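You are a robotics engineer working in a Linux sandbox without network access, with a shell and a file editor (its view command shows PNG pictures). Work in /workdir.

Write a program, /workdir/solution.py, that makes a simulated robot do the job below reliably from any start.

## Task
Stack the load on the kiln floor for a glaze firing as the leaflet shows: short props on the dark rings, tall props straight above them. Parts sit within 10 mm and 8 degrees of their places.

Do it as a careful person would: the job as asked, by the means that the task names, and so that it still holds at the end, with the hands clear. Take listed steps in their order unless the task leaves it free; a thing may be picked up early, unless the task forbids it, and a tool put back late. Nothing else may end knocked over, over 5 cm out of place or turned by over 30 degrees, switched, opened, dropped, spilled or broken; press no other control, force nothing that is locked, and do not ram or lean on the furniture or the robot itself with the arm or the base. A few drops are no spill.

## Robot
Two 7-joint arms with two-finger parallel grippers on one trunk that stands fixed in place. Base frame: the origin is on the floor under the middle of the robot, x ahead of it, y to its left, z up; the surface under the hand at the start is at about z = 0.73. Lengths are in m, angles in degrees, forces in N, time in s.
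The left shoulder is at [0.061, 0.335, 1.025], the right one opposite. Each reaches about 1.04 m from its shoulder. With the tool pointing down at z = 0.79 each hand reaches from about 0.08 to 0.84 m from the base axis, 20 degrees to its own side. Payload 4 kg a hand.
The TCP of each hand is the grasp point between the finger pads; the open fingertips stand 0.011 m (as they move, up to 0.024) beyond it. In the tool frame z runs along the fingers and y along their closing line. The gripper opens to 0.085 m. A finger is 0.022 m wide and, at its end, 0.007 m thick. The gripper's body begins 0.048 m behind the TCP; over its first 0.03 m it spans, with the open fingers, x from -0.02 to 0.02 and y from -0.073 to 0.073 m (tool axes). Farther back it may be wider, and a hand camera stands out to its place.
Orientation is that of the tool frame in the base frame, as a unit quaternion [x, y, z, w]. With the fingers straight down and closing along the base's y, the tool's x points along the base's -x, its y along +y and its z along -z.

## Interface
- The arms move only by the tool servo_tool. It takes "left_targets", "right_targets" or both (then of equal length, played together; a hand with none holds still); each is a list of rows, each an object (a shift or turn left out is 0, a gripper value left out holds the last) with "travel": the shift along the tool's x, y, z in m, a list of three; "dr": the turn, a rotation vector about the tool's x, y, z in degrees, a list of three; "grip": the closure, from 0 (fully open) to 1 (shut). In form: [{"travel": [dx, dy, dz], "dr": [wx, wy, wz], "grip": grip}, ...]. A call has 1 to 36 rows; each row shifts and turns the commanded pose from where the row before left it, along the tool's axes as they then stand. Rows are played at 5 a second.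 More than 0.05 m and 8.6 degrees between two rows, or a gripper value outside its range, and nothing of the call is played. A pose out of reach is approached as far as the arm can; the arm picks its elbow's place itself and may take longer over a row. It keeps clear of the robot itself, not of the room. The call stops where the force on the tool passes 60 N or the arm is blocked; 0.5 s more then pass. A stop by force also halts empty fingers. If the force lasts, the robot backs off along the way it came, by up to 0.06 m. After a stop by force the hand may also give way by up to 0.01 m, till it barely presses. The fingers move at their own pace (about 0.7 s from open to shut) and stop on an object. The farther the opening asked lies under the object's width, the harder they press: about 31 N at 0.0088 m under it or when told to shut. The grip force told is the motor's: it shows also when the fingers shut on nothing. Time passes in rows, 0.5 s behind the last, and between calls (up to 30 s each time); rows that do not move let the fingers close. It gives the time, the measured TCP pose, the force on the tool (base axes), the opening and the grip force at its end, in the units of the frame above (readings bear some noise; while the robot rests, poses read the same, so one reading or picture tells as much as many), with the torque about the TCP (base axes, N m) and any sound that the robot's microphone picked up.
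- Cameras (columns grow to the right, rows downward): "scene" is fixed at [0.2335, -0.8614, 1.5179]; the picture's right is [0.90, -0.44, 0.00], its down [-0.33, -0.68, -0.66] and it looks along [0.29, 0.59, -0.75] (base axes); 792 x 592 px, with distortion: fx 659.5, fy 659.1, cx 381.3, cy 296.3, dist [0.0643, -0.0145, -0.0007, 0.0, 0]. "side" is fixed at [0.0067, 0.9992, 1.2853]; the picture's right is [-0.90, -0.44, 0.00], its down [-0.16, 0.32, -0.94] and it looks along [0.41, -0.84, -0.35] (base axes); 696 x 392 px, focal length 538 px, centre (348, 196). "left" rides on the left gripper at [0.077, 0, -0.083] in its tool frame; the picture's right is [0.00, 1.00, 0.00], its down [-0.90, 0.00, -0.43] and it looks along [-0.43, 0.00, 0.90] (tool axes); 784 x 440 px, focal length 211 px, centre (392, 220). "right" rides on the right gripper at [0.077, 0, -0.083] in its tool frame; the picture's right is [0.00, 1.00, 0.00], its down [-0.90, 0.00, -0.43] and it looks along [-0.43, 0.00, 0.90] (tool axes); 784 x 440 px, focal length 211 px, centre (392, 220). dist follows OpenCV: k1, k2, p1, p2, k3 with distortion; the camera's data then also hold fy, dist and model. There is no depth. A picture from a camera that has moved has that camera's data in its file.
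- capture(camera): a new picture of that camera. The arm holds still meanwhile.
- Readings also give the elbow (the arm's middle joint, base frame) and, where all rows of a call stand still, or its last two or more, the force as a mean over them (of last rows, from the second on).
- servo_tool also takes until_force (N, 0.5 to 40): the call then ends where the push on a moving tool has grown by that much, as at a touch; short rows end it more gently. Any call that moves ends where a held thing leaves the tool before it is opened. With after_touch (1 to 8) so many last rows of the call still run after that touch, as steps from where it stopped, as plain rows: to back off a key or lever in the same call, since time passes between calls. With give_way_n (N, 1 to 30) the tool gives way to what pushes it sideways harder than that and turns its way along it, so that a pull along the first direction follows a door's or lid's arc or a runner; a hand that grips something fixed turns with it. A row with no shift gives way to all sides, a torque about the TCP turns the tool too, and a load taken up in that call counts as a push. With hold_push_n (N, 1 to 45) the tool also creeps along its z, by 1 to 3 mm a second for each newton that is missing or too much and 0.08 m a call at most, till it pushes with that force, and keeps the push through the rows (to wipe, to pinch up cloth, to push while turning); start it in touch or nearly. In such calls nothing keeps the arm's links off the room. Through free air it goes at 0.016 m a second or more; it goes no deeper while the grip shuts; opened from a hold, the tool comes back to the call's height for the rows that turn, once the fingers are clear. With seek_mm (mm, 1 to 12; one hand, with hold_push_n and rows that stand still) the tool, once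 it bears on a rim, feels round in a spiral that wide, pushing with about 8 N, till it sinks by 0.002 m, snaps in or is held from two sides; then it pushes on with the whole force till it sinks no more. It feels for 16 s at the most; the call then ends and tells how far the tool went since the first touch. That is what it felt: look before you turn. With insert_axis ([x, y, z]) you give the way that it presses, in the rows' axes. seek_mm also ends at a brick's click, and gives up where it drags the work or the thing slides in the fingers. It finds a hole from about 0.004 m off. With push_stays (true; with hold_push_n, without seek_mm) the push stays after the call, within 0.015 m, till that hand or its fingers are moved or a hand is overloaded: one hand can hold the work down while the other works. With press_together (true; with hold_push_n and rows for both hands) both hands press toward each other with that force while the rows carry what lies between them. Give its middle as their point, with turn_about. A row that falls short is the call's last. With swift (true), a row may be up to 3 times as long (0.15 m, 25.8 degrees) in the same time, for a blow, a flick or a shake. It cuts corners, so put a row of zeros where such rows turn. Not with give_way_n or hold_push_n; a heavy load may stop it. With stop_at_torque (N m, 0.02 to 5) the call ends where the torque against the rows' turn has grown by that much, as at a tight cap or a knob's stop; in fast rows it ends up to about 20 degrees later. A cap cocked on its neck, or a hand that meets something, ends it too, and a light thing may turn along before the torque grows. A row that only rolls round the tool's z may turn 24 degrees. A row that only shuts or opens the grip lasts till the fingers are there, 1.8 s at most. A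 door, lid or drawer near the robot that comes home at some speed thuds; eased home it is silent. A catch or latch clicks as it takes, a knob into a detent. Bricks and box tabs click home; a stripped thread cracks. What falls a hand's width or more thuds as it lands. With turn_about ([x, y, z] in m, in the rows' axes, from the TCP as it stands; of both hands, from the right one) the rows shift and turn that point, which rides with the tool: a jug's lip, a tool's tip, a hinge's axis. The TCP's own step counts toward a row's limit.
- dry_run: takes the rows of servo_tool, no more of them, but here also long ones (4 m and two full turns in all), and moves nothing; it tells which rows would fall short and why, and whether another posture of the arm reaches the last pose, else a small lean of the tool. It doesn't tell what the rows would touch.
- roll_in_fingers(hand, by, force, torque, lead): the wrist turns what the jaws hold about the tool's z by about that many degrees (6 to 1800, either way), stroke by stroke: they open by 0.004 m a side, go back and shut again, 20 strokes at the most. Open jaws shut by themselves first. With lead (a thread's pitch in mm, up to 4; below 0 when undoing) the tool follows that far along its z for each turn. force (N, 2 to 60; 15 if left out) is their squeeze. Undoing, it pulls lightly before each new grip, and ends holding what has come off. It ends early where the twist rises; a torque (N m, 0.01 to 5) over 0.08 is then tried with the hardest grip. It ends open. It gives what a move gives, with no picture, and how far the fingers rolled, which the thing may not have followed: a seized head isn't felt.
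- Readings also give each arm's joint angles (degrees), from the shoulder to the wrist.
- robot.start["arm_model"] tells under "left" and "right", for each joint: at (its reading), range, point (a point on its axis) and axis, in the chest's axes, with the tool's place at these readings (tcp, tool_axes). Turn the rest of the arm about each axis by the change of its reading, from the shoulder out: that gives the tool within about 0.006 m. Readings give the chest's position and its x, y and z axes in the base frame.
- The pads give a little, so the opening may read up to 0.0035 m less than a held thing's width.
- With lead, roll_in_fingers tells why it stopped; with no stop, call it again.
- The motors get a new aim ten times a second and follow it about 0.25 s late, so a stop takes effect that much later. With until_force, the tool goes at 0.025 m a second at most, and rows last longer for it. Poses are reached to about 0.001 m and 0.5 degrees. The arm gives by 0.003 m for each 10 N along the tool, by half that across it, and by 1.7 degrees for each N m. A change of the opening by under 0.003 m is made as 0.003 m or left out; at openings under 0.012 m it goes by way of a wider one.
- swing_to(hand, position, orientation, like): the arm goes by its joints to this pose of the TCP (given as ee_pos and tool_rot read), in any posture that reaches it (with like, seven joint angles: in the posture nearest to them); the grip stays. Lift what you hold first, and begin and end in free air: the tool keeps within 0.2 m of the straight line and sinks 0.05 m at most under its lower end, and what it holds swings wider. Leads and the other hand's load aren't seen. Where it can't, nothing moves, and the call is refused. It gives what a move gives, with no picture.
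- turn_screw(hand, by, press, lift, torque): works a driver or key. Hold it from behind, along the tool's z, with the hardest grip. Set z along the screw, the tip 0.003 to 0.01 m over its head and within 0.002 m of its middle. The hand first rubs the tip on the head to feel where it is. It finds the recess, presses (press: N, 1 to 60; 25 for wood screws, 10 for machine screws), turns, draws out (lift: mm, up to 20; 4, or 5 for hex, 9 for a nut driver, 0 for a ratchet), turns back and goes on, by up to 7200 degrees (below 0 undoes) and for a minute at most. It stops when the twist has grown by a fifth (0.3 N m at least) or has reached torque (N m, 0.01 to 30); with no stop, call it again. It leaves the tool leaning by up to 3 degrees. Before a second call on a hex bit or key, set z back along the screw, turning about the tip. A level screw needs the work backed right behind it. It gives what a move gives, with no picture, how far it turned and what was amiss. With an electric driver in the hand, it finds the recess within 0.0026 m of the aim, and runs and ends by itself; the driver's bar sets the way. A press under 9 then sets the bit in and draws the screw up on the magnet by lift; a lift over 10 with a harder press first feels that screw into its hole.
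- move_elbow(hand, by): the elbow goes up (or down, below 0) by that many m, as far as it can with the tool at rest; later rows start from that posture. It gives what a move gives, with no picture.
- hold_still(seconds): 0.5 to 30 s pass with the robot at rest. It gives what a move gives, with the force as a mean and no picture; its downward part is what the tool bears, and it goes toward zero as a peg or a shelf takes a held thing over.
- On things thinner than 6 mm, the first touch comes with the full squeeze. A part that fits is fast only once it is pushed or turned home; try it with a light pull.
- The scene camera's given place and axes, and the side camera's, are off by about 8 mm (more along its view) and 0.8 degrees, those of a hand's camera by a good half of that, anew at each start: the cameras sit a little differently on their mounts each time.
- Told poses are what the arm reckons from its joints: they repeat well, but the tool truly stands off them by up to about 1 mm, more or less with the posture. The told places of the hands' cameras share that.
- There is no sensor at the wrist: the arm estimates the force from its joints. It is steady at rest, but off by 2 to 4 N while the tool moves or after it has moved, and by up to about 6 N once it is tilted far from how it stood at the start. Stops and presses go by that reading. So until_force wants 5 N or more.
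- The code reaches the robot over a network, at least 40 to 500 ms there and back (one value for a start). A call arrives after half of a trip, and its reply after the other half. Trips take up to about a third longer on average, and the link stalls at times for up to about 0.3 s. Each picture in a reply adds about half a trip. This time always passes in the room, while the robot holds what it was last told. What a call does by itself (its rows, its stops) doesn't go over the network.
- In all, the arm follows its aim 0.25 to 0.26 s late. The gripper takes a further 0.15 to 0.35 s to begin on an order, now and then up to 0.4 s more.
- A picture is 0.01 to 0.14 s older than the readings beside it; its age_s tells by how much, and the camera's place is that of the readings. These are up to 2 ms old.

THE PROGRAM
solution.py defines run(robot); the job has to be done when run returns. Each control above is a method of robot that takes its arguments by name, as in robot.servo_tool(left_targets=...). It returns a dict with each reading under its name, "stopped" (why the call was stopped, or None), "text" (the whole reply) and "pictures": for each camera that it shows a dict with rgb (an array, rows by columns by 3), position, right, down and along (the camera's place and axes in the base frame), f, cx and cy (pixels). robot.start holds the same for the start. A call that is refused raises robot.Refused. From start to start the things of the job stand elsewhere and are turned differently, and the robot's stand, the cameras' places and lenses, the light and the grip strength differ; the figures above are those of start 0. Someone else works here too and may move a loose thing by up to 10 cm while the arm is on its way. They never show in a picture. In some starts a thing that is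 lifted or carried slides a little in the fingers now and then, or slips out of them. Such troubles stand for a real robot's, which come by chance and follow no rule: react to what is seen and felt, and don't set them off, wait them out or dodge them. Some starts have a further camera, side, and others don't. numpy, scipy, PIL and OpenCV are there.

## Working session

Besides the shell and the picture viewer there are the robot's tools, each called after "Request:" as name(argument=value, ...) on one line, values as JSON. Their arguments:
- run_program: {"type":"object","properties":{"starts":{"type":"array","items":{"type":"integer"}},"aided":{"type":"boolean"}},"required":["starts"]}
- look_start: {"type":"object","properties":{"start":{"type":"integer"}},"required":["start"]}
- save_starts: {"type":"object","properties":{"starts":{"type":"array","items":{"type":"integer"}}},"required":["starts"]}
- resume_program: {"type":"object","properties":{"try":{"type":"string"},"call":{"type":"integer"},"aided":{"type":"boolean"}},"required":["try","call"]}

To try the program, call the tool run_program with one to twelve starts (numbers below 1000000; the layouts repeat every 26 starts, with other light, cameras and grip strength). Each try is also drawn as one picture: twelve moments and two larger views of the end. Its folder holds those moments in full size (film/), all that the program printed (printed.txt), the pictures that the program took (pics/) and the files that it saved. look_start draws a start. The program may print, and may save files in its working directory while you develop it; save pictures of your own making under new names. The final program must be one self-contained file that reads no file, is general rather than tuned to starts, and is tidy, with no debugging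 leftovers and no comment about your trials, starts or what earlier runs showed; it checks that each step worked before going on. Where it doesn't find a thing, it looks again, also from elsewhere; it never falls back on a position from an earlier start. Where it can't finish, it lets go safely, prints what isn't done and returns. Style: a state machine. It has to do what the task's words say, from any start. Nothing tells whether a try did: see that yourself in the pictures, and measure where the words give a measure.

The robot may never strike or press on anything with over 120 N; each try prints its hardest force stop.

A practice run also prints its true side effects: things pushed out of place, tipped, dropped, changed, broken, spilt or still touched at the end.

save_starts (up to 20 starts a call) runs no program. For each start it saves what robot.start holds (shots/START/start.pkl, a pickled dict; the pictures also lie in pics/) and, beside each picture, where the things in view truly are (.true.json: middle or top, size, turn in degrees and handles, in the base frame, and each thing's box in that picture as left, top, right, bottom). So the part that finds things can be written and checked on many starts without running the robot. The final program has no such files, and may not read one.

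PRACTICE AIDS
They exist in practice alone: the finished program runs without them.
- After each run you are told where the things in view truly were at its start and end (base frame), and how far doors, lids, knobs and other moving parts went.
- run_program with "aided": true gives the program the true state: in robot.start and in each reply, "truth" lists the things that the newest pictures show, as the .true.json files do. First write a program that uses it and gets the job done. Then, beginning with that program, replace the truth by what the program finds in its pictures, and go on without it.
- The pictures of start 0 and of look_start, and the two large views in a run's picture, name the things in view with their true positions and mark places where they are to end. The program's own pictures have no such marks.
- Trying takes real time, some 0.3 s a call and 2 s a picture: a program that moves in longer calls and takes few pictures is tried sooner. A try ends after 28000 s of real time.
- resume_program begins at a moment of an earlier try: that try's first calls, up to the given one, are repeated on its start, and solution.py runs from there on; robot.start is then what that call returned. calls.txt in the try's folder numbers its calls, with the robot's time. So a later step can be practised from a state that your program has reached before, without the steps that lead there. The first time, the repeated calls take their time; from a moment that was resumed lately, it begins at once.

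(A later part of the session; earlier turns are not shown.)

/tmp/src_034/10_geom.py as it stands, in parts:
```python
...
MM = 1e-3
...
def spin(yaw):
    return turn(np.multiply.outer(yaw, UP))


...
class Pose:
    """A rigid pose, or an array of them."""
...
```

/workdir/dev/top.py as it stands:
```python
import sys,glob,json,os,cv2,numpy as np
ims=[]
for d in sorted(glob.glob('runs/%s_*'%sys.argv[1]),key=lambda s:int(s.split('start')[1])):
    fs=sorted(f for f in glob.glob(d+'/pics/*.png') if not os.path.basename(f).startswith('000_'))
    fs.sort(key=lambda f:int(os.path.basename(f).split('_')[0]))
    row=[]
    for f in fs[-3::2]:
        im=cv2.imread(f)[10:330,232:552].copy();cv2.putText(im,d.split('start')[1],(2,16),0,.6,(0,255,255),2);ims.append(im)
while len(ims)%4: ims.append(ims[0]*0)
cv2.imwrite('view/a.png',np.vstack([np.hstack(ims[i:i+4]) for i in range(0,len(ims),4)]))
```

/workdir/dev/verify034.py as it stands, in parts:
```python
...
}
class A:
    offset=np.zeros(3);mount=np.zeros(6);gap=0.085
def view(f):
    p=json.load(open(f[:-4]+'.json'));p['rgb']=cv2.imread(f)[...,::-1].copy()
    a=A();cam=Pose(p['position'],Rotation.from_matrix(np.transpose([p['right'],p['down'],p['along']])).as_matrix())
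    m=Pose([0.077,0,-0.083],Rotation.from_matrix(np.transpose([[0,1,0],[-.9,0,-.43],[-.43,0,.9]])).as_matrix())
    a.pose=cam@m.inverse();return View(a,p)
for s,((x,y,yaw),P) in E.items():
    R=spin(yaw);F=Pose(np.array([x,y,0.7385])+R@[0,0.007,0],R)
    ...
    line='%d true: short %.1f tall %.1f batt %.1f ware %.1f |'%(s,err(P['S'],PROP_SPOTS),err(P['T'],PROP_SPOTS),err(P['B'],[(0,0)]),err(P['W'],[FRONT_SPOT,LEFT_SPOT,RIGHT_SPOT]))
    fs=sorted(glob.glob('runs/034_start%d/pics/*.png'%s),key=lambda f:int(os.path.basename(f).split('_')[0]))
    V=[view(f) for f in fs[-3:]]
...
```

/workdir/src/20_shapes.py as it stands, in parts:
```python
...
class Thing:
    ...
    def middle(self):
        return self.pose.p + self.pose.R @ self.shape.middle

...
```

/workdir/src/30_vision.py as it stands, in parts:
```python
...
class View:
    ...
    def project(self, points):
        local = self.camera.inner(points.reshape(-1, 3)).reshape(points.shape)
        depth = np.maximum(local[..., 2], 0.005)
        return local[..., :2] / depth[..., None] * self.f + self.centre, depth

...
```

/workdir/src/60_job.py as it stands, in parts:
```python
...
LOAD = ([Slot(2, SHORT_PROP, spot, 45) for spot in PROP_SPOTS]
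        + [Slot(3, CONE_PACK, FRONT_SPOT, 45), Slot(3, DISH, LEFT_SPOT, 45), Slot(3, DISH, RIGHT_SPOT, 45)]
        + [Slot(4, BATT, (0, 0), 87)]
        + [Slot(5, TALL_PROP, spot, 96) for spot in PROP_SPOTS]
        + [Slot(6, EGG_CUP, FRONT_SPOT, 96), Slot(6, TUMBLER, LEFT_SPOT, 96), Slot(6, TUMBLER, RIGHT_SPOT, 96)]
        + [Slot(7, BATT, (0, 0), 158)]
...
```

Request:
run_program(starts=[148,149,150,151,152,153,154,155])

```text
start 148: the program ran to its end; ended at 806 s after 410 calls; force stops 0; side effects: none; picture: runs/036_start148/film.png
truly, at the start (base frame, m): kiln floor middle [0.413, -0.05, 0.761], turned -90.0 degrees; short kiln prop middle [0.209, 0.24, 0.76], turned 163.0 degrees; short kiln prop middle [0.248, 0.313, 0.76], turned -67.0 degrees; short kiln prop middle [0.25, 0.19, 0.76], turned -90.0 degrees; vented kiln batt middle [0.455, 0.205, 0.751], turned -90.0 degrees; tall kiln prop middle [0.34, -0.578, 0.761], turned -53.0 degrees; tall kiln prop middle [0.459, -0.484, 0.761], turned 89.0 degrees; tall kiln prop middle [0.28, -0.32, 0.77], turned -20.0 degrees; vented kiln batt middle [0.455, -0.305, 0.751], turned -90.0 degrees; salt dish middle [0.372, 0.337, 0.752], turned -155.0 degrees; small tumbler middle [0.343, -0.352, 0.764], turned 81.0 degrees; salt dish middle [0.33, 0.225, 0.752], turned -90.0 degrees; small tumbler middle [0.41, -0.437, 0.764], turned 178.0 degrees; cone pack middle [0.321, 0.089, 0.756], turned -8.0 degrees; egg cup middle [0.26, -0.4, 0.76], turned 178.0 degrees; little jar middle [0.33, 0.14, 0.76], turned -90.0 degrees
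truly, at the end (base frame, m): kiln floor middle [0.413, -0.05, 0.761], turned -90.0 degrees; short kiln prop middle [0.373, -0.116, 0.805], turned 74.0 degrees; short kiln prop middle [0.467, -0.05, 0.805], turned -157.0 degrees; short kiln prop middle [0.374, 0.017, 0.805], turned 46.0 degrees; vented kiln batt middle [0.422, -0.05, 0.83], turned -90.0 degrees; tall kiln prop middle [0.468, -0.049, 0.866], turned 127.0 degrees; tall kiln prop middle [0.374, -0.115, 0.866], turned 28.0 degrees; tall kiln prop middle [0.373, 0.016, 0.866], turned 56.0 degrees; vented kiln batt middle [0.421, -0.05, 0.901], turned -90.0 degrees; salt dish middle [0.451, -0.108, 0.797], turned -95.0 degrees; small tumbler middle [0.45, 0.007, 0.86], turned 19.0 degrees; salt dish middle [0.449, 0.008, 0.797], turned 135.0 degrees; small tumbler middle [0.449, -0.108, 0.86], turned -105.0 degrees; cone pack middle [0.381, -0.05, 0.801], turned -90.0 degrees; egg cup middle [0.378, -0.051, 0.856], turned -60.0 degrees; little jar middle [0.449, 0.008, 0.927], turned 104.0 degrees
The load is stacked.

start 149: the program ran to its end; ended at 754 s after 412 calls; force stops 0; side effects: none; picture: runs/036_start149/film.png
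truly, at the start (base frame, m): kiln floor middle [0.572, 0.158, 0.761], turned 178.0 degrees; short kiln prop middle [0.415, 0.539, 0.743], turned -174.0 degrees; short kiln prop middle [0.597, 0.485, 0.76], turned 9.0 degrees; short kiln prop middle [0.398, 0.343, 0.76], turned -89.0 degrees; vented kiln batt middle [0.603, 0.361, 0.751], turned -89.0 degrees; tall kiln prop middle [0.605, -0.267, 0.77], turned 61.0 degrees; tall kiln prop middle [0.405, -0.394, 0.761], turned 22.0 degrees; tall kiln prop middle [0.472, -0.155, 0.77], turned -81.0 degrees; vented kiln batt middle [0.61, -0.148, 0.751], turned -89.0 degrees; salt dish middle [0.491, 0.46, 0.752], turned -58.0 degrees; small tumbler middle [0.449, -0.258, 0.764], turned -161.0 degrees; salt dish middle [0.361, 0.397, 0.752], turned 87.0 degrees; small tumbler middle [0.524, -0.389, 0.755], turned 37.0 degrees; cone pack middle [0.384, 0.289, 0.756], turned -53.0 degrees; egg cup middle [0.465, -0.073, 0.76], turned -50.0 degrees; little jar middle [0.484, 0.338, 0.76], turned -85.0 degrees
truly, at the end (base frame, m): kiln floor middle [0.572, 0.158, 0.761], turned 178.0 degrees; short kiln prop middle [0.572, 0.104, 0.805], turned 26.0 degrees; short kiln prop middle [0.507, 0.2, 0.805], turned -23.0 degrees; short kiln prop middle [0.639, 0.194, 0.805], turned 75.0 degrees; vented kiln batt middle [0.572, 0.15, 0.83], turned -1.0 degrees; tall kiln prop middle [0.508, 0.199, 0.866], turned 15.0 degrees; tall kiln prop middle [0.571, 0.104, 0.866], turned -57.0 degrees; tall kiln prop middle [0.64, 0.196, 0.866], turned -54.0 degrees; vented kiln batt middle [0.572, 0.15, 0.901], turned 178.0 degrees; salt dish middle [0.629, 0.12, 0.797], turned -121.0 degrees; small tumbler middle [0.628, 0.121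, 0.86], turned -45.0 degrees; salt dish middle [0.514, 0.124, 0.797], turned 42.0 degrees; small tumbler middle [0.514, 0.124, 0.86], turned 126.0 degrees; cone pack middle [0.573, 0.192, 0.801], turned 178.0 degrees; egg cup middle [0.575, 0.192, 0.856], turned -21.0 degrees; little jar middle [0.63, 0.12, 0.927], turned 109.0 degrees
The load is stacked.

start 150: the program ran to its end; ended at 998 s after 440 calls; force stops 0; side effects: none; picture: runs/036_start150/film.png
truly, at the start (base frame, m): kiln floor middle [0.516, 0.089, 0.761], turned -176.0 degrees; short kiln prop middle [0.344, 0.539, 0.743], turned 4.0 degrees; short kiln prop middle [0.35, 0.4, 0.76], turned -90.0 degrees; short kiln prop middle [0.425, 0.342, 0.76], turned -156.0 degrees; vented kiln batt middle [0.555, 0.355, 0.751], turned -90.0 degrees; tall kiln prop middle [0.388, -0.105, 0.77], turned -82.0 degrees; tall kiln prop middle [0.35, -0.2, 0.77], turned -90.0 degrees; tall kiln prop middle [0.422, -0.274, 0.77], turned 178.0 degrees; vented kiln batt middle [0.555, -0.155, 0.751], turned -90.0 degrees; salt dish middle [0.457, 0.508, 0.75], turned 131.0 degrees; small tumbler middle [0.346, -0.379, 0.755], turned -106.0 degrees; salt dish middle [0.436, 0.405, 0.752], turned 71.0 degrees; small tumbler middle [0.496, -0.374, 0.755], turned 25.0 degrees; cone pack middle [0.368, 0.279, 0.756], turned 162.0 degrees; egg cup middle [0.331, -0.11, 0.76], turned 123.0 degrees; little jar middle [0.445, 0.259, 0.76], turned 155.0 degrees
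truly, at the end (base frame, m): kiln floor middle [0.516, 0.089, 0.761], turned -176.0 degrees; short kiln prop middle [0.519, 0.034, 0.805], turned -120.0 degrees; short kiln prop middle [0.448, 0.124, 0.805], turned 170.0 degrees; short kiln prop middle [0.577, 0.132, 0.805], turned 30.0 degrees; vented kiln batt middle [0.517, 0.081, 0.901], turned 4.0 degrees; tall kiln prop middle [0.578, 0.133, 0.866], turned 16.0 degrees; tall kiln prop middle [0.447, 0.124, 0.866], turned 4.0 degrees; tall kiln prop middle [0.519, 0.034, 0.866], turned -119.0 degrees; vented kiln batt middle [0.516, 0.081, 0.83], turned 4.0 degrees; salt dish middle [0.461, 0.049, 0.797], turned -169.0 degrees; small tumbler middle [0.458, 0.051, 0.86], turned 44.0 degrees; salt dish middle [0.576, 0.057, 0.797], turned -76.0 degrees; small tumbler middle [0.576, 0.057, 0.86], turned -21.0 degrees; cone pack middle [0.512, 0.123, 0.801], turned -176.0 degrees; egg cup middle [0.513, 0.124, 0.856], turned -143.0 degrees; little jar middle [0.575, 0.056, 0.927], turned 50.0 degrees
The load is stacked.

start 151: the program ran to its end; ended at 792 s after 439 calls; force stops 0; side effects: none; picture: runs/036_start151/film.png
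truly, at the start (base frame, m): kiln floor middle [0.463, 0.1, 0.761], turned -90.0 degrees; short kiln prop middle [0.443, 0.537, 0.743], turned 178.0 degrees; short kiln prop middle [0.319, 0.408, 0.76], turned 68.0 degrees; short kiln prop middle [0.3, 0.34, 0.76], turned -90.0 degrees; vented kiln batt middle [0.505, 0.355, 0.751], turned -90.0 degrees; tall kiln prop middle [0.397, -0.358, 0.761], turned -109.0 degrees; tall kiln prop middle [0.324, -0.161, 0.77], turned -101.0 degrees; tall kiln prop middle [0.464, -0.348, 0.761], turned -102.0 degrees; vented kiln batt middle [0.505, -0.155, 0.751], turned -90.0 degrees; salt dish middle [0.277, 0.495, 0.752], turned 160.0 degrees; small tumbler middle [0.305, -0.228, 0.764], turned -68.0 degrees; salt dish middle [0.38, 0.375, 0.752], turned -90.0 degrees; small tumbler middle [0.38, -0.18, 0.764], turned -90.0 degrees; cone pack middle [0.297, 0.289, 0.756], turned -15.0 degrees; egg cup middle [0.38, -0.105, 0.76], turned -90.0 degrees; little jar middle [0.38, 0.29, 0.76], turned -90.0 degrees
truly, at the end (base frame, m): kiln floor middle [0.463, 0.1, 0.761], turned -90.0 degrees; short kiln prop middle [0.518, 0.1, 0.805], turned 39.0 degrees; short kiln prop middle [0.423, 0.034, 0.805], turned -37.0 degrees; short kiln prop middle [0.424, 0.166, 0.805], turned -150.0 degrees; vented kiln batt middle [0.471, 0.1, 0.901], turned -90.0 degrees; tall kiln prop middle [0.518, 0.101, 0.866], turned 161.0 degrees; tall kiln prop middle [0.424, 0.166, 0.866], turned -87.0 degrees; tall kiln prop middle [0.423, 0.035, 0.866], turned -102.0 degrees; vented kiln batt middle [0.472, 0.1, 0.83], turned -91.0 degrees; salt dish middle [0.499, 0.043, 0.797], turned 174.0 degrees; small tumbler middle [0.499, 0.043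, 0.86], turned 157.0 degrees; salt dish middle [0.499, 0.158, 0.797], turned 165.0 degrees; small tumbler middle [0.5, 0.158, 0.86], turned -150.0 degrees; cone pack middle [0.428, 0.098, 0.801], turned -90.0 degrees; egg cup middle [0.428, 0.1, 0.856], turned 30.0 degrees; little jar middle [0.498, 0.158, 0.927], turned 120.0 degrees
The load is stacked.

start 152: the program ran to its end; ended at 797 s after 403 calls; force stops 0; side effects: none; picture: runs/036_start152/film.png
truly, at the start (base frame, m): kiln floor middle [0.563, -0.05, 0.761], turned -90.0 degrees; short kiln prop middle [0.586, 0.339, 0.76], turned 56.0 degrees; short kiln prop middle [0.515, 0.342, 0.76], turned -100.0 degrees; short kiln prop middle [0.38, 0.175, 0.76], turned -75.0 degrees; vented kiln batt middle [0.605, 0.205, 0.751], turned -90.0 degrees; tall kiln prop middle [0.589, -0.448, 0.77], turned -24.0 degrees; tall kiln prop middle [0.461, -0.501, 0.761], turned -27.0 degrees; tall kiln prop middle [0.412, -0.275, 0.77], turned 156.0 degrees; vented kiln batt middle [0.605, -0.305, 0.751], turned -90.0 degrees; salt dish middle [0.446, 0.328, 0.752], turned -170.0 degrees; small tumbler middle [0.415, -0.391, 0.764], turned -84.0 degrees; salt dish middle [0.48, 0.225, 0.752], turned -90.0 degrees; small tumbler middle [0.48, -0.33, 0.764], turned -90.0 degrees; cone pack middle [0.425, 0.114, 0.756], turned 70.0 degrees; egg cup middle [0.501, -0.222, 0.76], turned 25.0 degrees; little jar middle [0.48, 0.14, 0.76], turned -90.0 degrees
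truly, at the end (base frame, m): kiln floor middle [0.563, -0.05, 0.761], turned -90.0 degrees; short kiln prop middle [0.616, -0.049, 0.805], turned -34.0 degrees; short kiln prop middle [0.523, -0.115, 0.805], turned -84.0 degrees; short kiln prop middle [0.523, 0.016, 0.805], turned 16.0 degrees; vented kiln batt middle [0.57, -0.049, 0.83], turned -90.0 degrees; tall kiln prop middle [0.524, -0.115, 0.866], turned -38.0 degrees; tall kiln prop middle [0.617, -0.049, 0.866], turned -118.0 degrees; tall kiln prop middle [0.523, 0.017, 0.866], turned 52.0 degrees; vented kiln batt middle [0.571, -0.049, 0.901], turned -90.0 degrees; salt dish middle [0.599, -0.108, 0.797], turned -93.0 degrees; small tumbler middle [0.599, -0.106, 0.86], turned 112.0 degrees; salt dish middle [0.598, 0.01, 0.797], turned 136.0 degrees; small tumbler middle [0.599, 0.01, 0.86], turned -45.0 degrees; cone pack middle [0.528, -0.049, 0.801], turned -91.0 degrees; egg cup middle [0.528, -0.049, 0.856], turned -156.0 degrees; little jar middle [0.598, 0.009, 0.927], turned 105.0 degrees
The load is stacked.

start 153: the program ran to its end; ended at 831 s after 448 calls; force stops 0; side effects: none; picture: runs/036_start153/film.png
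truly, at the start (base frame, m): kiln floor middle [0.463, 0.05, 0.761], turned -90.0 degrees; short kiln prop middle [0.261, 0.44, 0.76], turned -108.0 degrees; short kiln prop middle [0.261, 0.364, 0.76], turned -179.0 degrees; short kiln prop middle [0.325, 0.088, 0.76], turned -106.0 degrees; vented kiln batt middle [0.505, 0.305, 0.751], turned -90.0 degrees; tall kiln prop middle [0.297, -0.387, 0.743], turned 0.0 degrees; tall kiln prop middle [0.364, -0.223, 0.77], turned 99.0 degrees; tall kiln prop middle [0.3, -0.19, 0.77], turned -90.0 degrees; vented kiln batt middle [0.505, -0.205, 0.751], turned -90.0 degrees; salt dish middle [0.335, 0.436, 0.752], turned 74.0 degrees; small tumbler middle [0.482, -0.402, 0.749], turned -174.0 degrees; salt dish middle [0.442, 0.459, 0.749], turned -11.0 degrees; small tumbler middle [0.381, -0.45, 0.755], turned 107.0 degrees; cone pack middle [0.276, 0.245, 0.756], turned -128.0 degrees; egg cup middle [0.394, -0.274, 0.76], turned 180.0 degrees; little jar middle [0.393, 0.232, 0.76], turned 102.0 degrees
truly, at the end (base frame, m): kiln floor middle [0.463, 0.05, 0.761], turned -90.0 degrees; short kiln prop middle [0.517, 0.051, 0.805], turned 102.0 degrees; short kiln prop middle [0.423, -0.016, 0.805], turned 31.0 degrees; short kiln prop middle [0.423, 0.116, 0.805], turned 121.0 degrees; vented kiln batt middle [0.472, 0.05, 0.83], turned -90.0 degrees; tall kiln prop middle [0.517, 0.05, 0.866], turned -44.0 degrees; tall kiln prop middle [0.423, -0.016, 0.866], turned 160.0 degrees; tall kiln prop middle [0.423, 0.116, 0.866], turned -31.0 degrees; vented kiln batt middle [0.47, 0.05, 0.901], turned -90.0 degrees; salt dish middle [0.5, -0.008, 0.797], turned 118.0 degrees; small tumbler middle [0.499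, -0.007, 0.86], turned 117.0 degrees; salt dish middle [0.498, 0.109, 0.797], turned 16.0 degrees; small tumbler middle [0.498, 0.107, 0.86], turned 76.0 degrees; cone pack middle [0.429, 0.051, 0.801], turned -90.0 degrees; egg cup middle [0.427, 0.05, 0.856], turned -75.0 degrees; little jar middle [0.499, 0.109, 0.927], turned 163.0 degrees
The load is stacked.

start 154: the program ran to its end; ended at 799 s after 433 calls; force stops 0; side effects: none; picture: runs/036_start154/film.png
truly, at the start (base frame, m): kiln floor middle [0.559, 0.056, 0.761], turned -90.0 degrees; short kiln prop middle [0.543, 0.436, 0.76], turned 155.0 degrees; short kiln prop middle [0.403, 0.435, 0.76], turned 12.0 degrees; short kiln prop middle [0.419, 0.289, 0.76], turned 69.0 degrees; vented kiln batt middle [0.602, 0.31, 0.751], turned -90.0 degrees; tall kiln prop middle [0.62, -0.318, 0.77], turned -46.0 degrees; tall kiln prop middle [0.394, -0.243, 0.77], turned -90.0 degrees; tall kiln prop middle [0.456, -0.145, 0.77], turned 83.0 degrees; vented kiln batt middle [0.599, -0.2, 0.751], turned -90.0 degrees; salt dish middle [0.481, 0.453, 0.752], turned 153.0 degrees; small tumbler middle [0.564, -0.389, 0.749], turned 0.0 degrees; salt dish middle [0.444, 0.372, 0.752], turned -33.0 degrees; small tumbler middle [0.459, -0.441, 0.755], turned 18.0 degrees; cone pack middle [0.381, 0.225, 0.756], turned 123.0 degrees; egg cup middle [0.463, -0.218, 0.76], turned 75.0 degrees; little jar middle [0.477, 0.246, 0.76], turned -90.0 degrees
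truly, at the end (base frame, m): kiln floor middle [0.559, 0.056, 0.761], turned -90.0 degrees; short kiln prop middle [0.517, -0.01, 0.805], turned -175.0 degrees; short kiln prop middle [0.614, 0.055, 0.805], turned -108.0 degrees; short kiln prop middle [0.519, 0.121, 0.805], turned 82.0 degrees; vented kiln batt middle [0.567, 0.055, 0.901], turned -90.0 degrees; tall kiln prop middle [0.615, 0.057, 0.866], turned 118.0 degrees; tall kiln prop middle [0.519, -0.01, 0.866], turned 46.0 degrees; tall kiln prop middle [0.518, 0.122, 0.866], turned 146.0 degrees; vented kiln batt middle [0.567, 0.056, 0.83], turned -90.0 degrees; salt dish middle [0.594, -0.003, 0.797], turned 108.0 degrees; small tumbler middle [0.594, -0.001, 0.86], turned 152.0 degrees; salt dish middle [0.596, 0.114, 0.797], turned -169.0 degrees; small tumbler middle [0.595, 0.114, 0.86], turned -57.0 degrees; cone pack middle [0.525, 0.056, 0.801], turned -90.0 degrees; egg cup middle [0.525, 0.056, 0.856], turned 105.0 degrees; little jar middle [0.596, 0.114, 0.927], turned 104.0 degrees
The load is stacked.

start 155: the program ran to its end; ended at 758 s after 417 calls; force stops 0; side effects: none; picture: runs/036_start155/film.png
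truly, at the start (base frame, m): kiln floor middle [0.462, 0.0, 0.761], turned -89.0 degrees; short kiln prop middle [0.256, 0.351, 0.76], turned -36.0 degrees; short kiln prop middle [0.488, 0.395, 0.76], turned -102.0 degrees; short kiln prop middle [0.296, 0.238, 0.76], turned -89.0 degrees; vented kiln batt middle [0.501, 0.256, 0.751], turned -89.0 degrees; tall kiln prop middle [0.395, -0.373, 0.77], turned -160.0 degrees; tall kiln prop middle [0.307, -0.4, 0.77], turned -82.0 degrees; tall kiln prop middle [0.322, -0.445, 0.761], turned -171.0 degrees; vented kiln batt middle [0.507, -0.254, 0.751], turned -89.0 degrees; salt dish middle [0.352, 0.258, 0.752], turned -82.0 degrees; small tumbler middle [0.459, -0.395, 0.764], turned 102.0 degrees; salt dish middle [0.434, 0.388, 0.752], turned 6.0 degrees; small tumbler middle [0.368, -0.178, 0.764], turned -155.0 degrees; cone pack middle [0.297, 0.168, 0.756], turned -89.0 degrees; egg cup middle [0.301, -0.239, 0.76], turned 134.0 degrees; little jar middle [0.37, 0.168, 0.76], turned 118.0 degrees
truly, at the end (base frame, m): kiln floor middle [0.462, 0.0, 0.761], turned -89.0 degrees; short kiln prop middle [0.423, -0.068, 0.805], turned 11.0 degrees; short kiln prop middle [0.516, 0.001, 0.805], turned -101.0 degrees; short kiln prop middle [0.422, 0.066, 0.805], turned -178.0 degrees; vented kiln batt middle [0.47, 0.0, 0.83], turned -89.0 degrees; tall kiln prop middle [0.421, 0.066, 0.866], turned 60.0 degrees; tall kiln prop middle [0.425, -0.068, 0.866], turned 99.0 degrees; tall kiln prop middle [0.518, 0.001, 0.866], turned -5.0 degrees; vented kiln batt middle [0.47, 0.0, 0.901], turned -89.0 degrees; salt dish middle [0.499, 0.057, 0.797], turned -35.0 degrees; small tumbler middle [0.499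, -0.057, 0.86], turned -59.0 degrees; salt dish middle [0.499, -0.057, 0.797], turned 118.0 degrees; small tumbler middle [0.499, 0.059, 0.86], turned 136.0 degrees; cone pack middle [0.428, -0.002, 0.801], turned -89.0 degrees; egg cup middle [0.427, -0.001, 0.856], turned -134.0 degrees; little jar middle [0.497, 0.058, 0.927], turned 46.0 degrees
Halted in CARRY: stopped in row 4 (right hand): the held thing left the tool; the commanded pose is now the measured one
The load is stacked.
```

```bash
cd /workdir && python3 dev/top.py 035 && cp view/a.png view/top035.png && python3 dev/top.py 036 && cp view/a.png view/top036.png && python3 - <<'EOF'
s=open('dev/verify034.py').read()
i=s.index('E={');j=s.index('class A:')
E='''E={
140:((.513,0,-90),dict(S=[(.568,-.001),(.472,-.065),(.474,.066)],T=[(.568,-.002),(.475,-.066),(.473,.066)],B=[(.52,0),(.521,-.001)],W=[(.548,-.059),(.549,-.057),(.548,.057),(.549,.057),(.477,0),(.478,-.001),(.549,.059)])),
141:((.463,.05,-90),dict(S=[(.423,-.016),(.518,.05),(.424,.116)],T=[(.423,-.016),(.424,.116),(.518,.049)],B=[(.469,.051),(.47,.05)],W=[(.5,-.008),(.5,.107),(.499,-.009),(.428,.05),(.429,.05),(.5,.108)])),
142:((.513,-.05,-90),dict(S=[(.568,-.05),(.474,-.116),(.474,.016)],T=[(.568,-.05),(.475,-.117),(.473,.016)],B=[(.521,-.049),(.521,-.05)],W=[(.55,-.108),(.549,-.107),(.549,.008),(.548,.01),(.479,-.05),(.478,-.049),(.549,.009)])),
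143:((.463,.05,-90),dict(S=[(.517,.049),(.424,-.016),(.424,.116)],T=[(.423,-.015),(.423,.116),(.518,.053)],B=[(.47,.05),(.471,.05)],W=[(.499,-.008),(.499,-.007),(.499,.108),(.5,.107),(.429,.049),(.428,.05),(.498,.108)])),
144:((.474,.087,95),dict(S=[(.507,.156),(.419,.082),(.517,.023)],T=[(.508,.156),(.418,.082),(.518,.023)],B=[(.465,.086)],W=[(.434,.142),(.434,.141),(.442,.026),(.442,.027),(.508,.089),(.508,.09),(.443,.026)])),
145:((.566,.051,-90),dict(S=[(.528,-.015),(.621,.052),(.527,.117)],T=[(.526,.116),(.527,-.015),(.62,.051)],B=[(.574,.051)],W=[(.601,.11),(.602,.109),(.603,-.007),(.602,-.006),(.531,.051),(.532,.05)])),
146:((.463,0,-90),dict(S=[(.518,.001),(.423,-.065),(.424,.067)],T=[(.424,-.066),(.516,.001),(.426,.066)],B=[(.471,.001),(.47,0)],W=[(.499,-.057),(.498,.059),(.499,.058),(.498,-.056),(.428,0),(.429,-.001),(.499,.059)])),
147:((.413,.05,-90),dict(S=[(.467,.051),(.374,-.014),(.373,.117)],T=[(.374,.117),(.467,.051),(.374,-.016)],B=[(.421,.051),(.42,.051)],W=[(.449,-.007),(.45,-.007),(.449,.108),(.379,.05),(.449,.109)])),
148:((.413,-.05,-90),dict(S=[(.373,-.116),(.467,-.05),(.374,.017)],T=[(.468,-.049),(.374,-.115),(.373,.016)],B=[(.422,-.05),(.421,-.05)],W=[(.451,-.108),(.45,.007),(.449,.008),(.449,-.108),(.381,-.05),(.378,-.051)])),
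149:((.572,.158,178),dict(S=[(.572,.104),(.507,.2),(.639,.194)],T=[(.508,.199),(.571,.104),(.64,.196)],B=[(.572,.15)],W=[(.629,.12),(.628,.121),(.514,.124),(.573,.192),(.575,.192),(.63,.12)])),
150:((.516,.089,-176),dict(S=[(.519,.034),(.448,.124),(.577,.132)],T=[(.578,.133),(.447,.124),(.519,.034)],B=[(.517,.081),(.516,.081)],W=[(.461,.049),(.458,.051),(.576,.057),(.512,.123),(.513,.124),(.575,.056)])),
151:((.463,.1,-90),dict(S=[(.518,.1),(.423,.034),(.424,.166)],T=[(.518,.101),(.424,.166),(.423,.035)],B=[(.471,.1),(.472,.1)],W=[(.499,.043),(.499,.158),(.5,.158),(.428,.098),(.428,.1),(.498,.158)])),
152:((.563,-.05,-90),dict(S=[(.616,-.049),(.523,-.115),(.523,.016)],T=[(.524,-.115),(.617,-.049),(.523,.017)],B=[(.57,-.049),(.571,-.049)],W=[(.599,-.108),(.599,-.106),(.598,.01),(.599,.01),(.528,-.049),(.598,.009)])),
153:((.463,.05,-90),dict(S=[(.517,.051),(.423,-.016),(.423,.116)],T=[(.517,.05),(.423,-.016),(.423,.116)],B=[(.472,.05),(.47,.05)],W=[(.5,-.008),(.499,-.007),(.498,.109),(.498,.107),(.429,.051),(.427,.05),(.499,.109)])),
154:((.559,.056,-90),dict(S=[(.517,-.01),(.614,.055),(.519,.121)],T=[(.615,.057),(.519,-.01),(.518,.122)],B=[(.567,.055),(.567,.056)],W=[(.594,-.003),(.594,-.001),(.596,.114),(.595,.114),(.525,.056)])),
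155:((.462,0,-89),dict(S=[(.423,-.068),(.516,.001),(.422,.066)],T=[(.421,.066),(.425,-.068),(.518,.001)],B=[(.47,0)],W=[(.499,.057),(.499,-.057),(.499,.059),(.428,-.002),(.427,-.001),(.497,.058)])),
}
'''
open('dev/verify035.py','w').write((s[:i]+E+s[j:]).replace('runs/034_start','runs/03[56]_start'))
EOF
python3 dev/verify035.py; md5sum solution.py runs/036_start155/solution.py runs/034_start130/solution.py
```

```text
140 true: short 1.4 tall 2.2 batt 1.4 ware 1.4 | cup 1.1 (q0.80) disc 1.2 (q0.66) vase 1.6 (q0.65) jar 2.3 (q0.65) lid 2.3 (q0.73)
141 true: short 1.0 tall 1.4 batt 1.4 ware 2.2 | cup 2.2 (q0.88) disc 0.2 (q0.79) vase 0.4 (q0.77) jar 3.2 (q0.79) lid 2.6 (q0.75)
142 true: short 1.0 tall 2.2 batt 1.4 ware 2.0 | cup 2.0 (q0.82) disc 0.5 (q0.69) vase 2.7 (q0.69) jar 2.5 (q0.65) lid 0.7 (q0.69)
143 true: short 1.0 tall 3.2 batt 1.0 ware 2.2 | cup 0.8 (q0.75) disc 1.2 (q0.70) vase 1.5 (q0.68) jar 2.8 (q0.65) lid 0.4 (q0.69)
144 true: short 3.1 tall 2.4 batt 2.1 ware 2.3 | cup 2.1 (q0.72) disc 2.9 (q0.76) vase 4.2 (q0.54) jar 1.1 (q0.45) lid 8.8 (q0.30)
145 true: short 2.0 tall 1.0 batt 1.0 ware 2.0 | cup 1.4 (q0.84) disc 1.0 (q0.79) vase 1.0 (q0.76) jar 0.5 (q0.62) lid 0.5 (q0.74)
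146 true: short 1.4 tall 3.0 batt 1.4 ware 2.0 | cup 2.0 (q0.73) disc 1.0 (q0.75) vase 6.0 (q0.49) jar 1.2 (q0.51) lid 8.4 (q0.56)
147 true: short 2.2 tall 1.4 batt 1.4 ware 2.2 | cup 1.4 (q0.77) disc 2.4 (q0.70) vase 2.4 (q0.76) jar 0.8 (q0.76) lid 0.5 (q0.60)
148 true: short 1.4 tall 1.4 batt 2.0 ware 3.0 | cup 1.5 (q0.83) disc 0.1 (q0.74) vase 1.5 (q0.72) jar 2.4 (q0.57) lid 1.9 (q0.70)
149 true: short 1.9 tall 1.4 batt 1.0 ware 2.0 | cup 0.9 (q0.78) disc 1.6 (q0.70) vase 3.1 (q0.59) jar 0.7 (q0.70) lid 2.6 (q0.63)
150 true: short 2.5 tall 1.4 batt 1.1 ware 2.8 | cup 2.7 (q0.66) disc 1.1 (q0.55) vase 1.0 (q0.64) jar 3.3 (q0.73) lid 4.5 (q0.55)
151 true: short 1.0 tall 1.4 batt 2.0 ware 2.0 | cup 2.0 (q0.74) disc 0.9 (q0.71) vase 3.4 (q0.66) jar 3.6 (q0.61) lid 3.3 (q0.70)
152 true: short 1.4 tall 1.4 batt 1.4 ware 2.2 | cup 5.9 (q0.64) disc 2.4 (q0.65) vase 3.3 (q0.45) jar 2.1 (q0.46) lid 5.1 (q0.49)
153 true: short 1.0 tall 0.0 batt 2.0 ware 2.0 | cup 0.6 (q0.79) disc 0.3 (q0.79) vase 1.2 (q0.74) jar 2.5 (q0.64) lid 3.8 (q0.77)
154 true: short 2.0 tall 2.2 batt 1.4 ware 2.0 | cup 1.0 (q0.65) disc 1.6 (q0.77) vase 3.8 (q0.56) jar 0.4 (q0.62) lid 3.4 (q0.62)
155 true: short 1.3 tall 2.3 batt 1.0 ware 3.4 | cup 2.8 (q0.64) disc 2.1 (q0.69) vase 1.8 (q0.50) jar 1.3 (q0.67) lid 2.5 (q0.66)
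61baa859c6f8222019f782bcf74191f6  solution.py
61baa859c6f8222019f782bcf74191f6  runs/036_start155/solution.py
61baa859c6f8222019f782bcf74191f6  runs/034_start130/solution.py
```

View /workdir/view/top035.png

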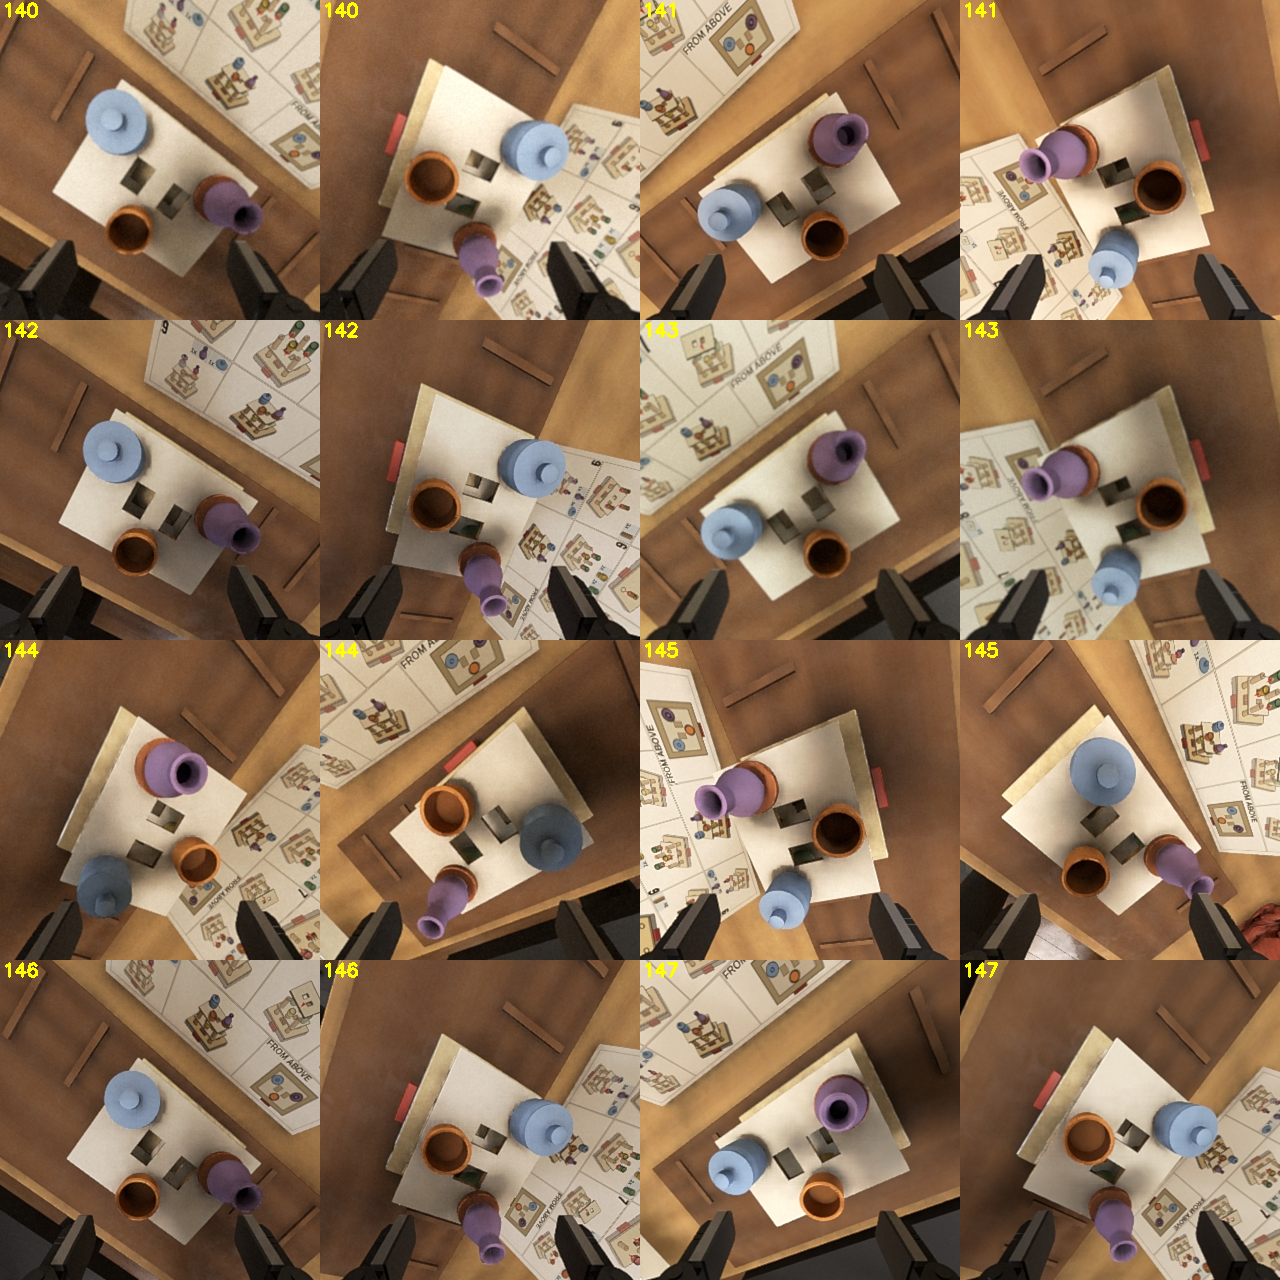

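View /workdir/view/top036.png

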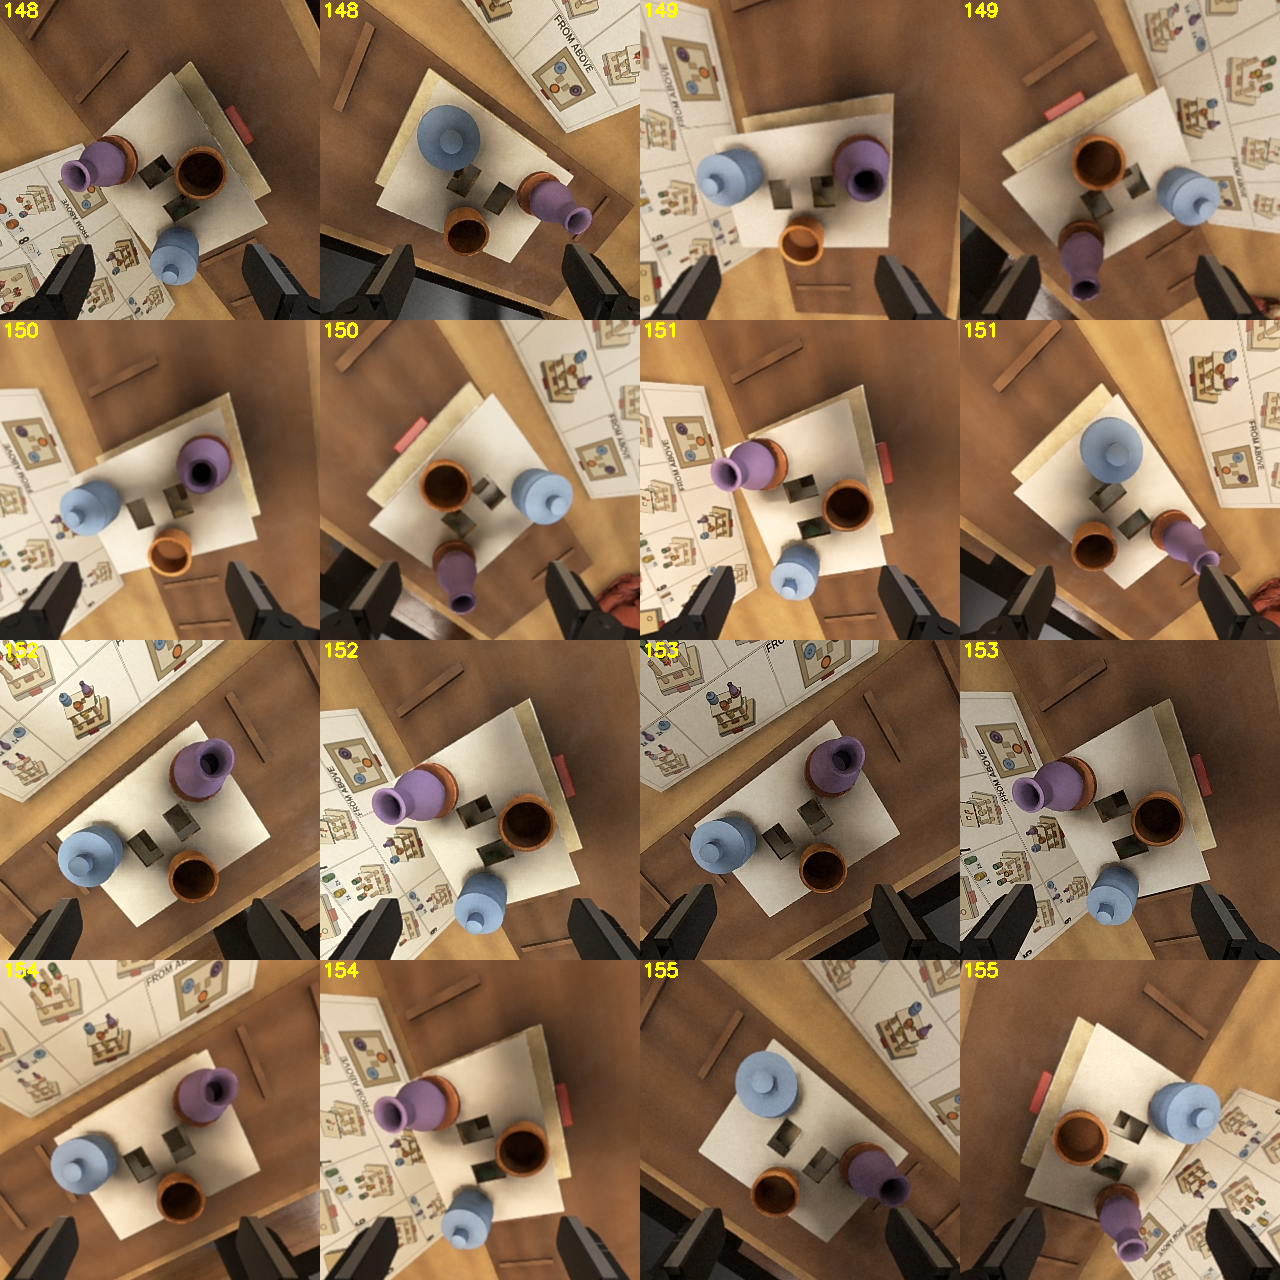

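```bash
cd /workdir && python3 - <<'EOF'
s=open('dev/verify035.py').read()
exec(s[:s.index('for s,((x,y,yaw),P)')])
rows=[]
for s in (144,146):
    (x,y,yaw),P=E[s];R=spin(yaw);F=Pose(np.array([x,y,0.7385])+R@[0,0.007,0],R)
    T=[Thing(sl.shape,F@Pose(np.array([*sl.spot,sl.height])*MM)) for sl in LOAD]
    fs=sorted(glob.glob('runs/035_start%d/pics/*.png'%s),key=lambda f:int(os.path.basename(f).split('_')[0]))[-5:]
    row=[]
    for f in fs:
        v=view(f);c=v.project(T[-1].middle[None])[0][0]
        im=cv2.getRectSubPix(cv2.imread(f),(110,110),tuple(map(float,c)))
        im=cv2.resize(cv2.convertScaleAbs(im,alpha=1.4),(300,300),interpolation=cv2.INTER_CUBIC);cv2.putText(im,'%d %s'%(s,os.path.basename(f)),(2,16),0,.5,(0,255,255),1);row.append(im)
    rows.append(np.hstack(row))
cv2.imwrite('view/lids.png',np.vstack(rows))
EOF
```

```text
(no output)
```

View /workdir/view/lids.png

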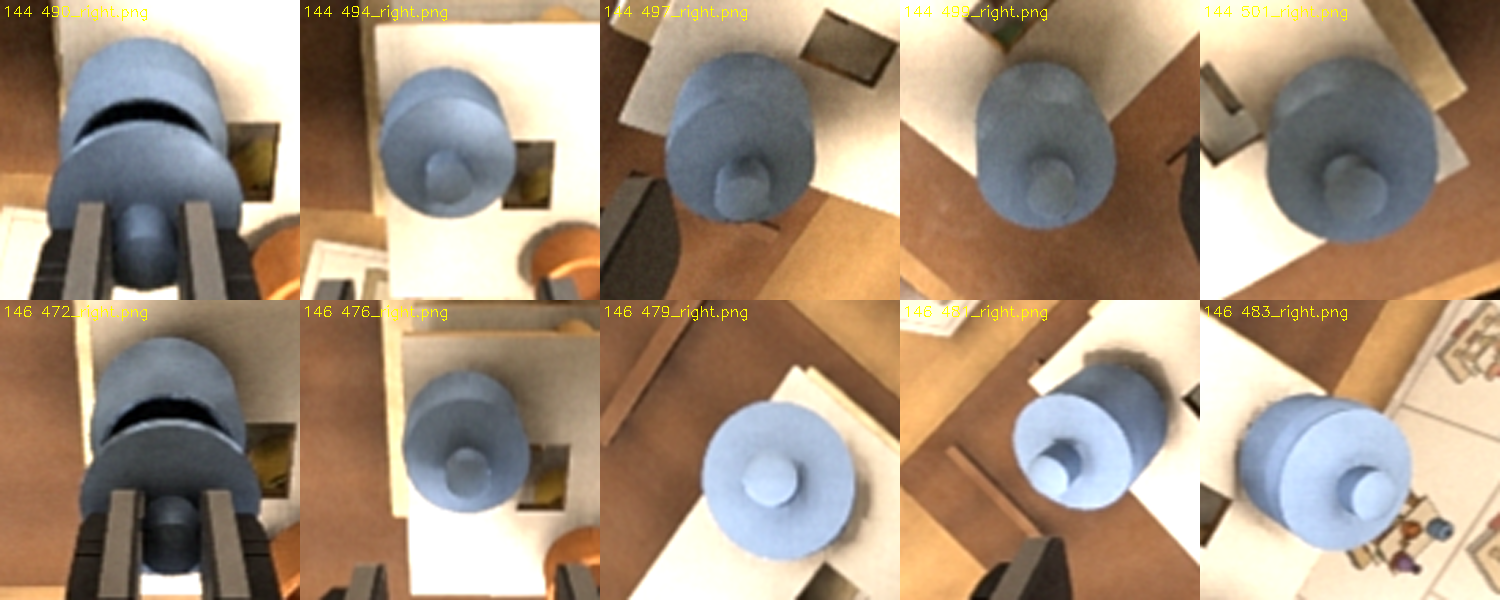

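```bash
cd /workdir && sed -n 1,30p solution.py; tail -6 solution.py; grep -niE "truth|aided|trial|earlier run|debug|todo|open\(|pickle|imwrite|np\.(save|load)|start [0-9]" solution.py; cmp solution.py runs/036_start155/solution.py && echo "identical to the file that was tried"; grep -l "left the tool" runs/03[456]_*/printed.txt
```

```text
"""Stacks a kiln load for a glaze firing, as the leaflet shows.

The hand cameras are calibrated on the kiln floor, and every part is found by fitting its outline
to pictures from several sides. A state machine then takes the leaflet's steps in their order.
Lengths are in metres and angles in degrees, but for the tables of sizes, which are in millimetres.
"""
import contextlib
import functools
import itertools
from collections import Counter
from dataclasses import dataclass
from enum import Enum, auto

import cv2
import numpy as np
from scipy.spatial import cKDTree
from scipy.spatial.transform import Rotation

MM = 1e-3
UP = np.array([0.0, 0.0, 1.0])
FLAT = np.array([1.0, 1.0, 0.0])
HAND_DOWN = np.diag([-1.0, 1.0, -1.0])
CAMERA_IN_TOOL = np.array([0.0769, 0.0, -0.083])
FULL_GAP = 0.085
AROUND = np.arange(0.0, 360, 15)


# ---------------------------------------------------------------------------------------------
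# Geometry
# ---------------------------------------------------------------------------------------------
            self.park(arm, 0.2)
        return State.DONE


def run(robot):
    Job(robot).run()
identical to the file that was tried
runs/034_start132/printed.txt
runs/034_start137/printed.txt
runs/034_start138/printed.txt
runs/035_start142/printed.txt
runs/036_start155/printed.txt
```

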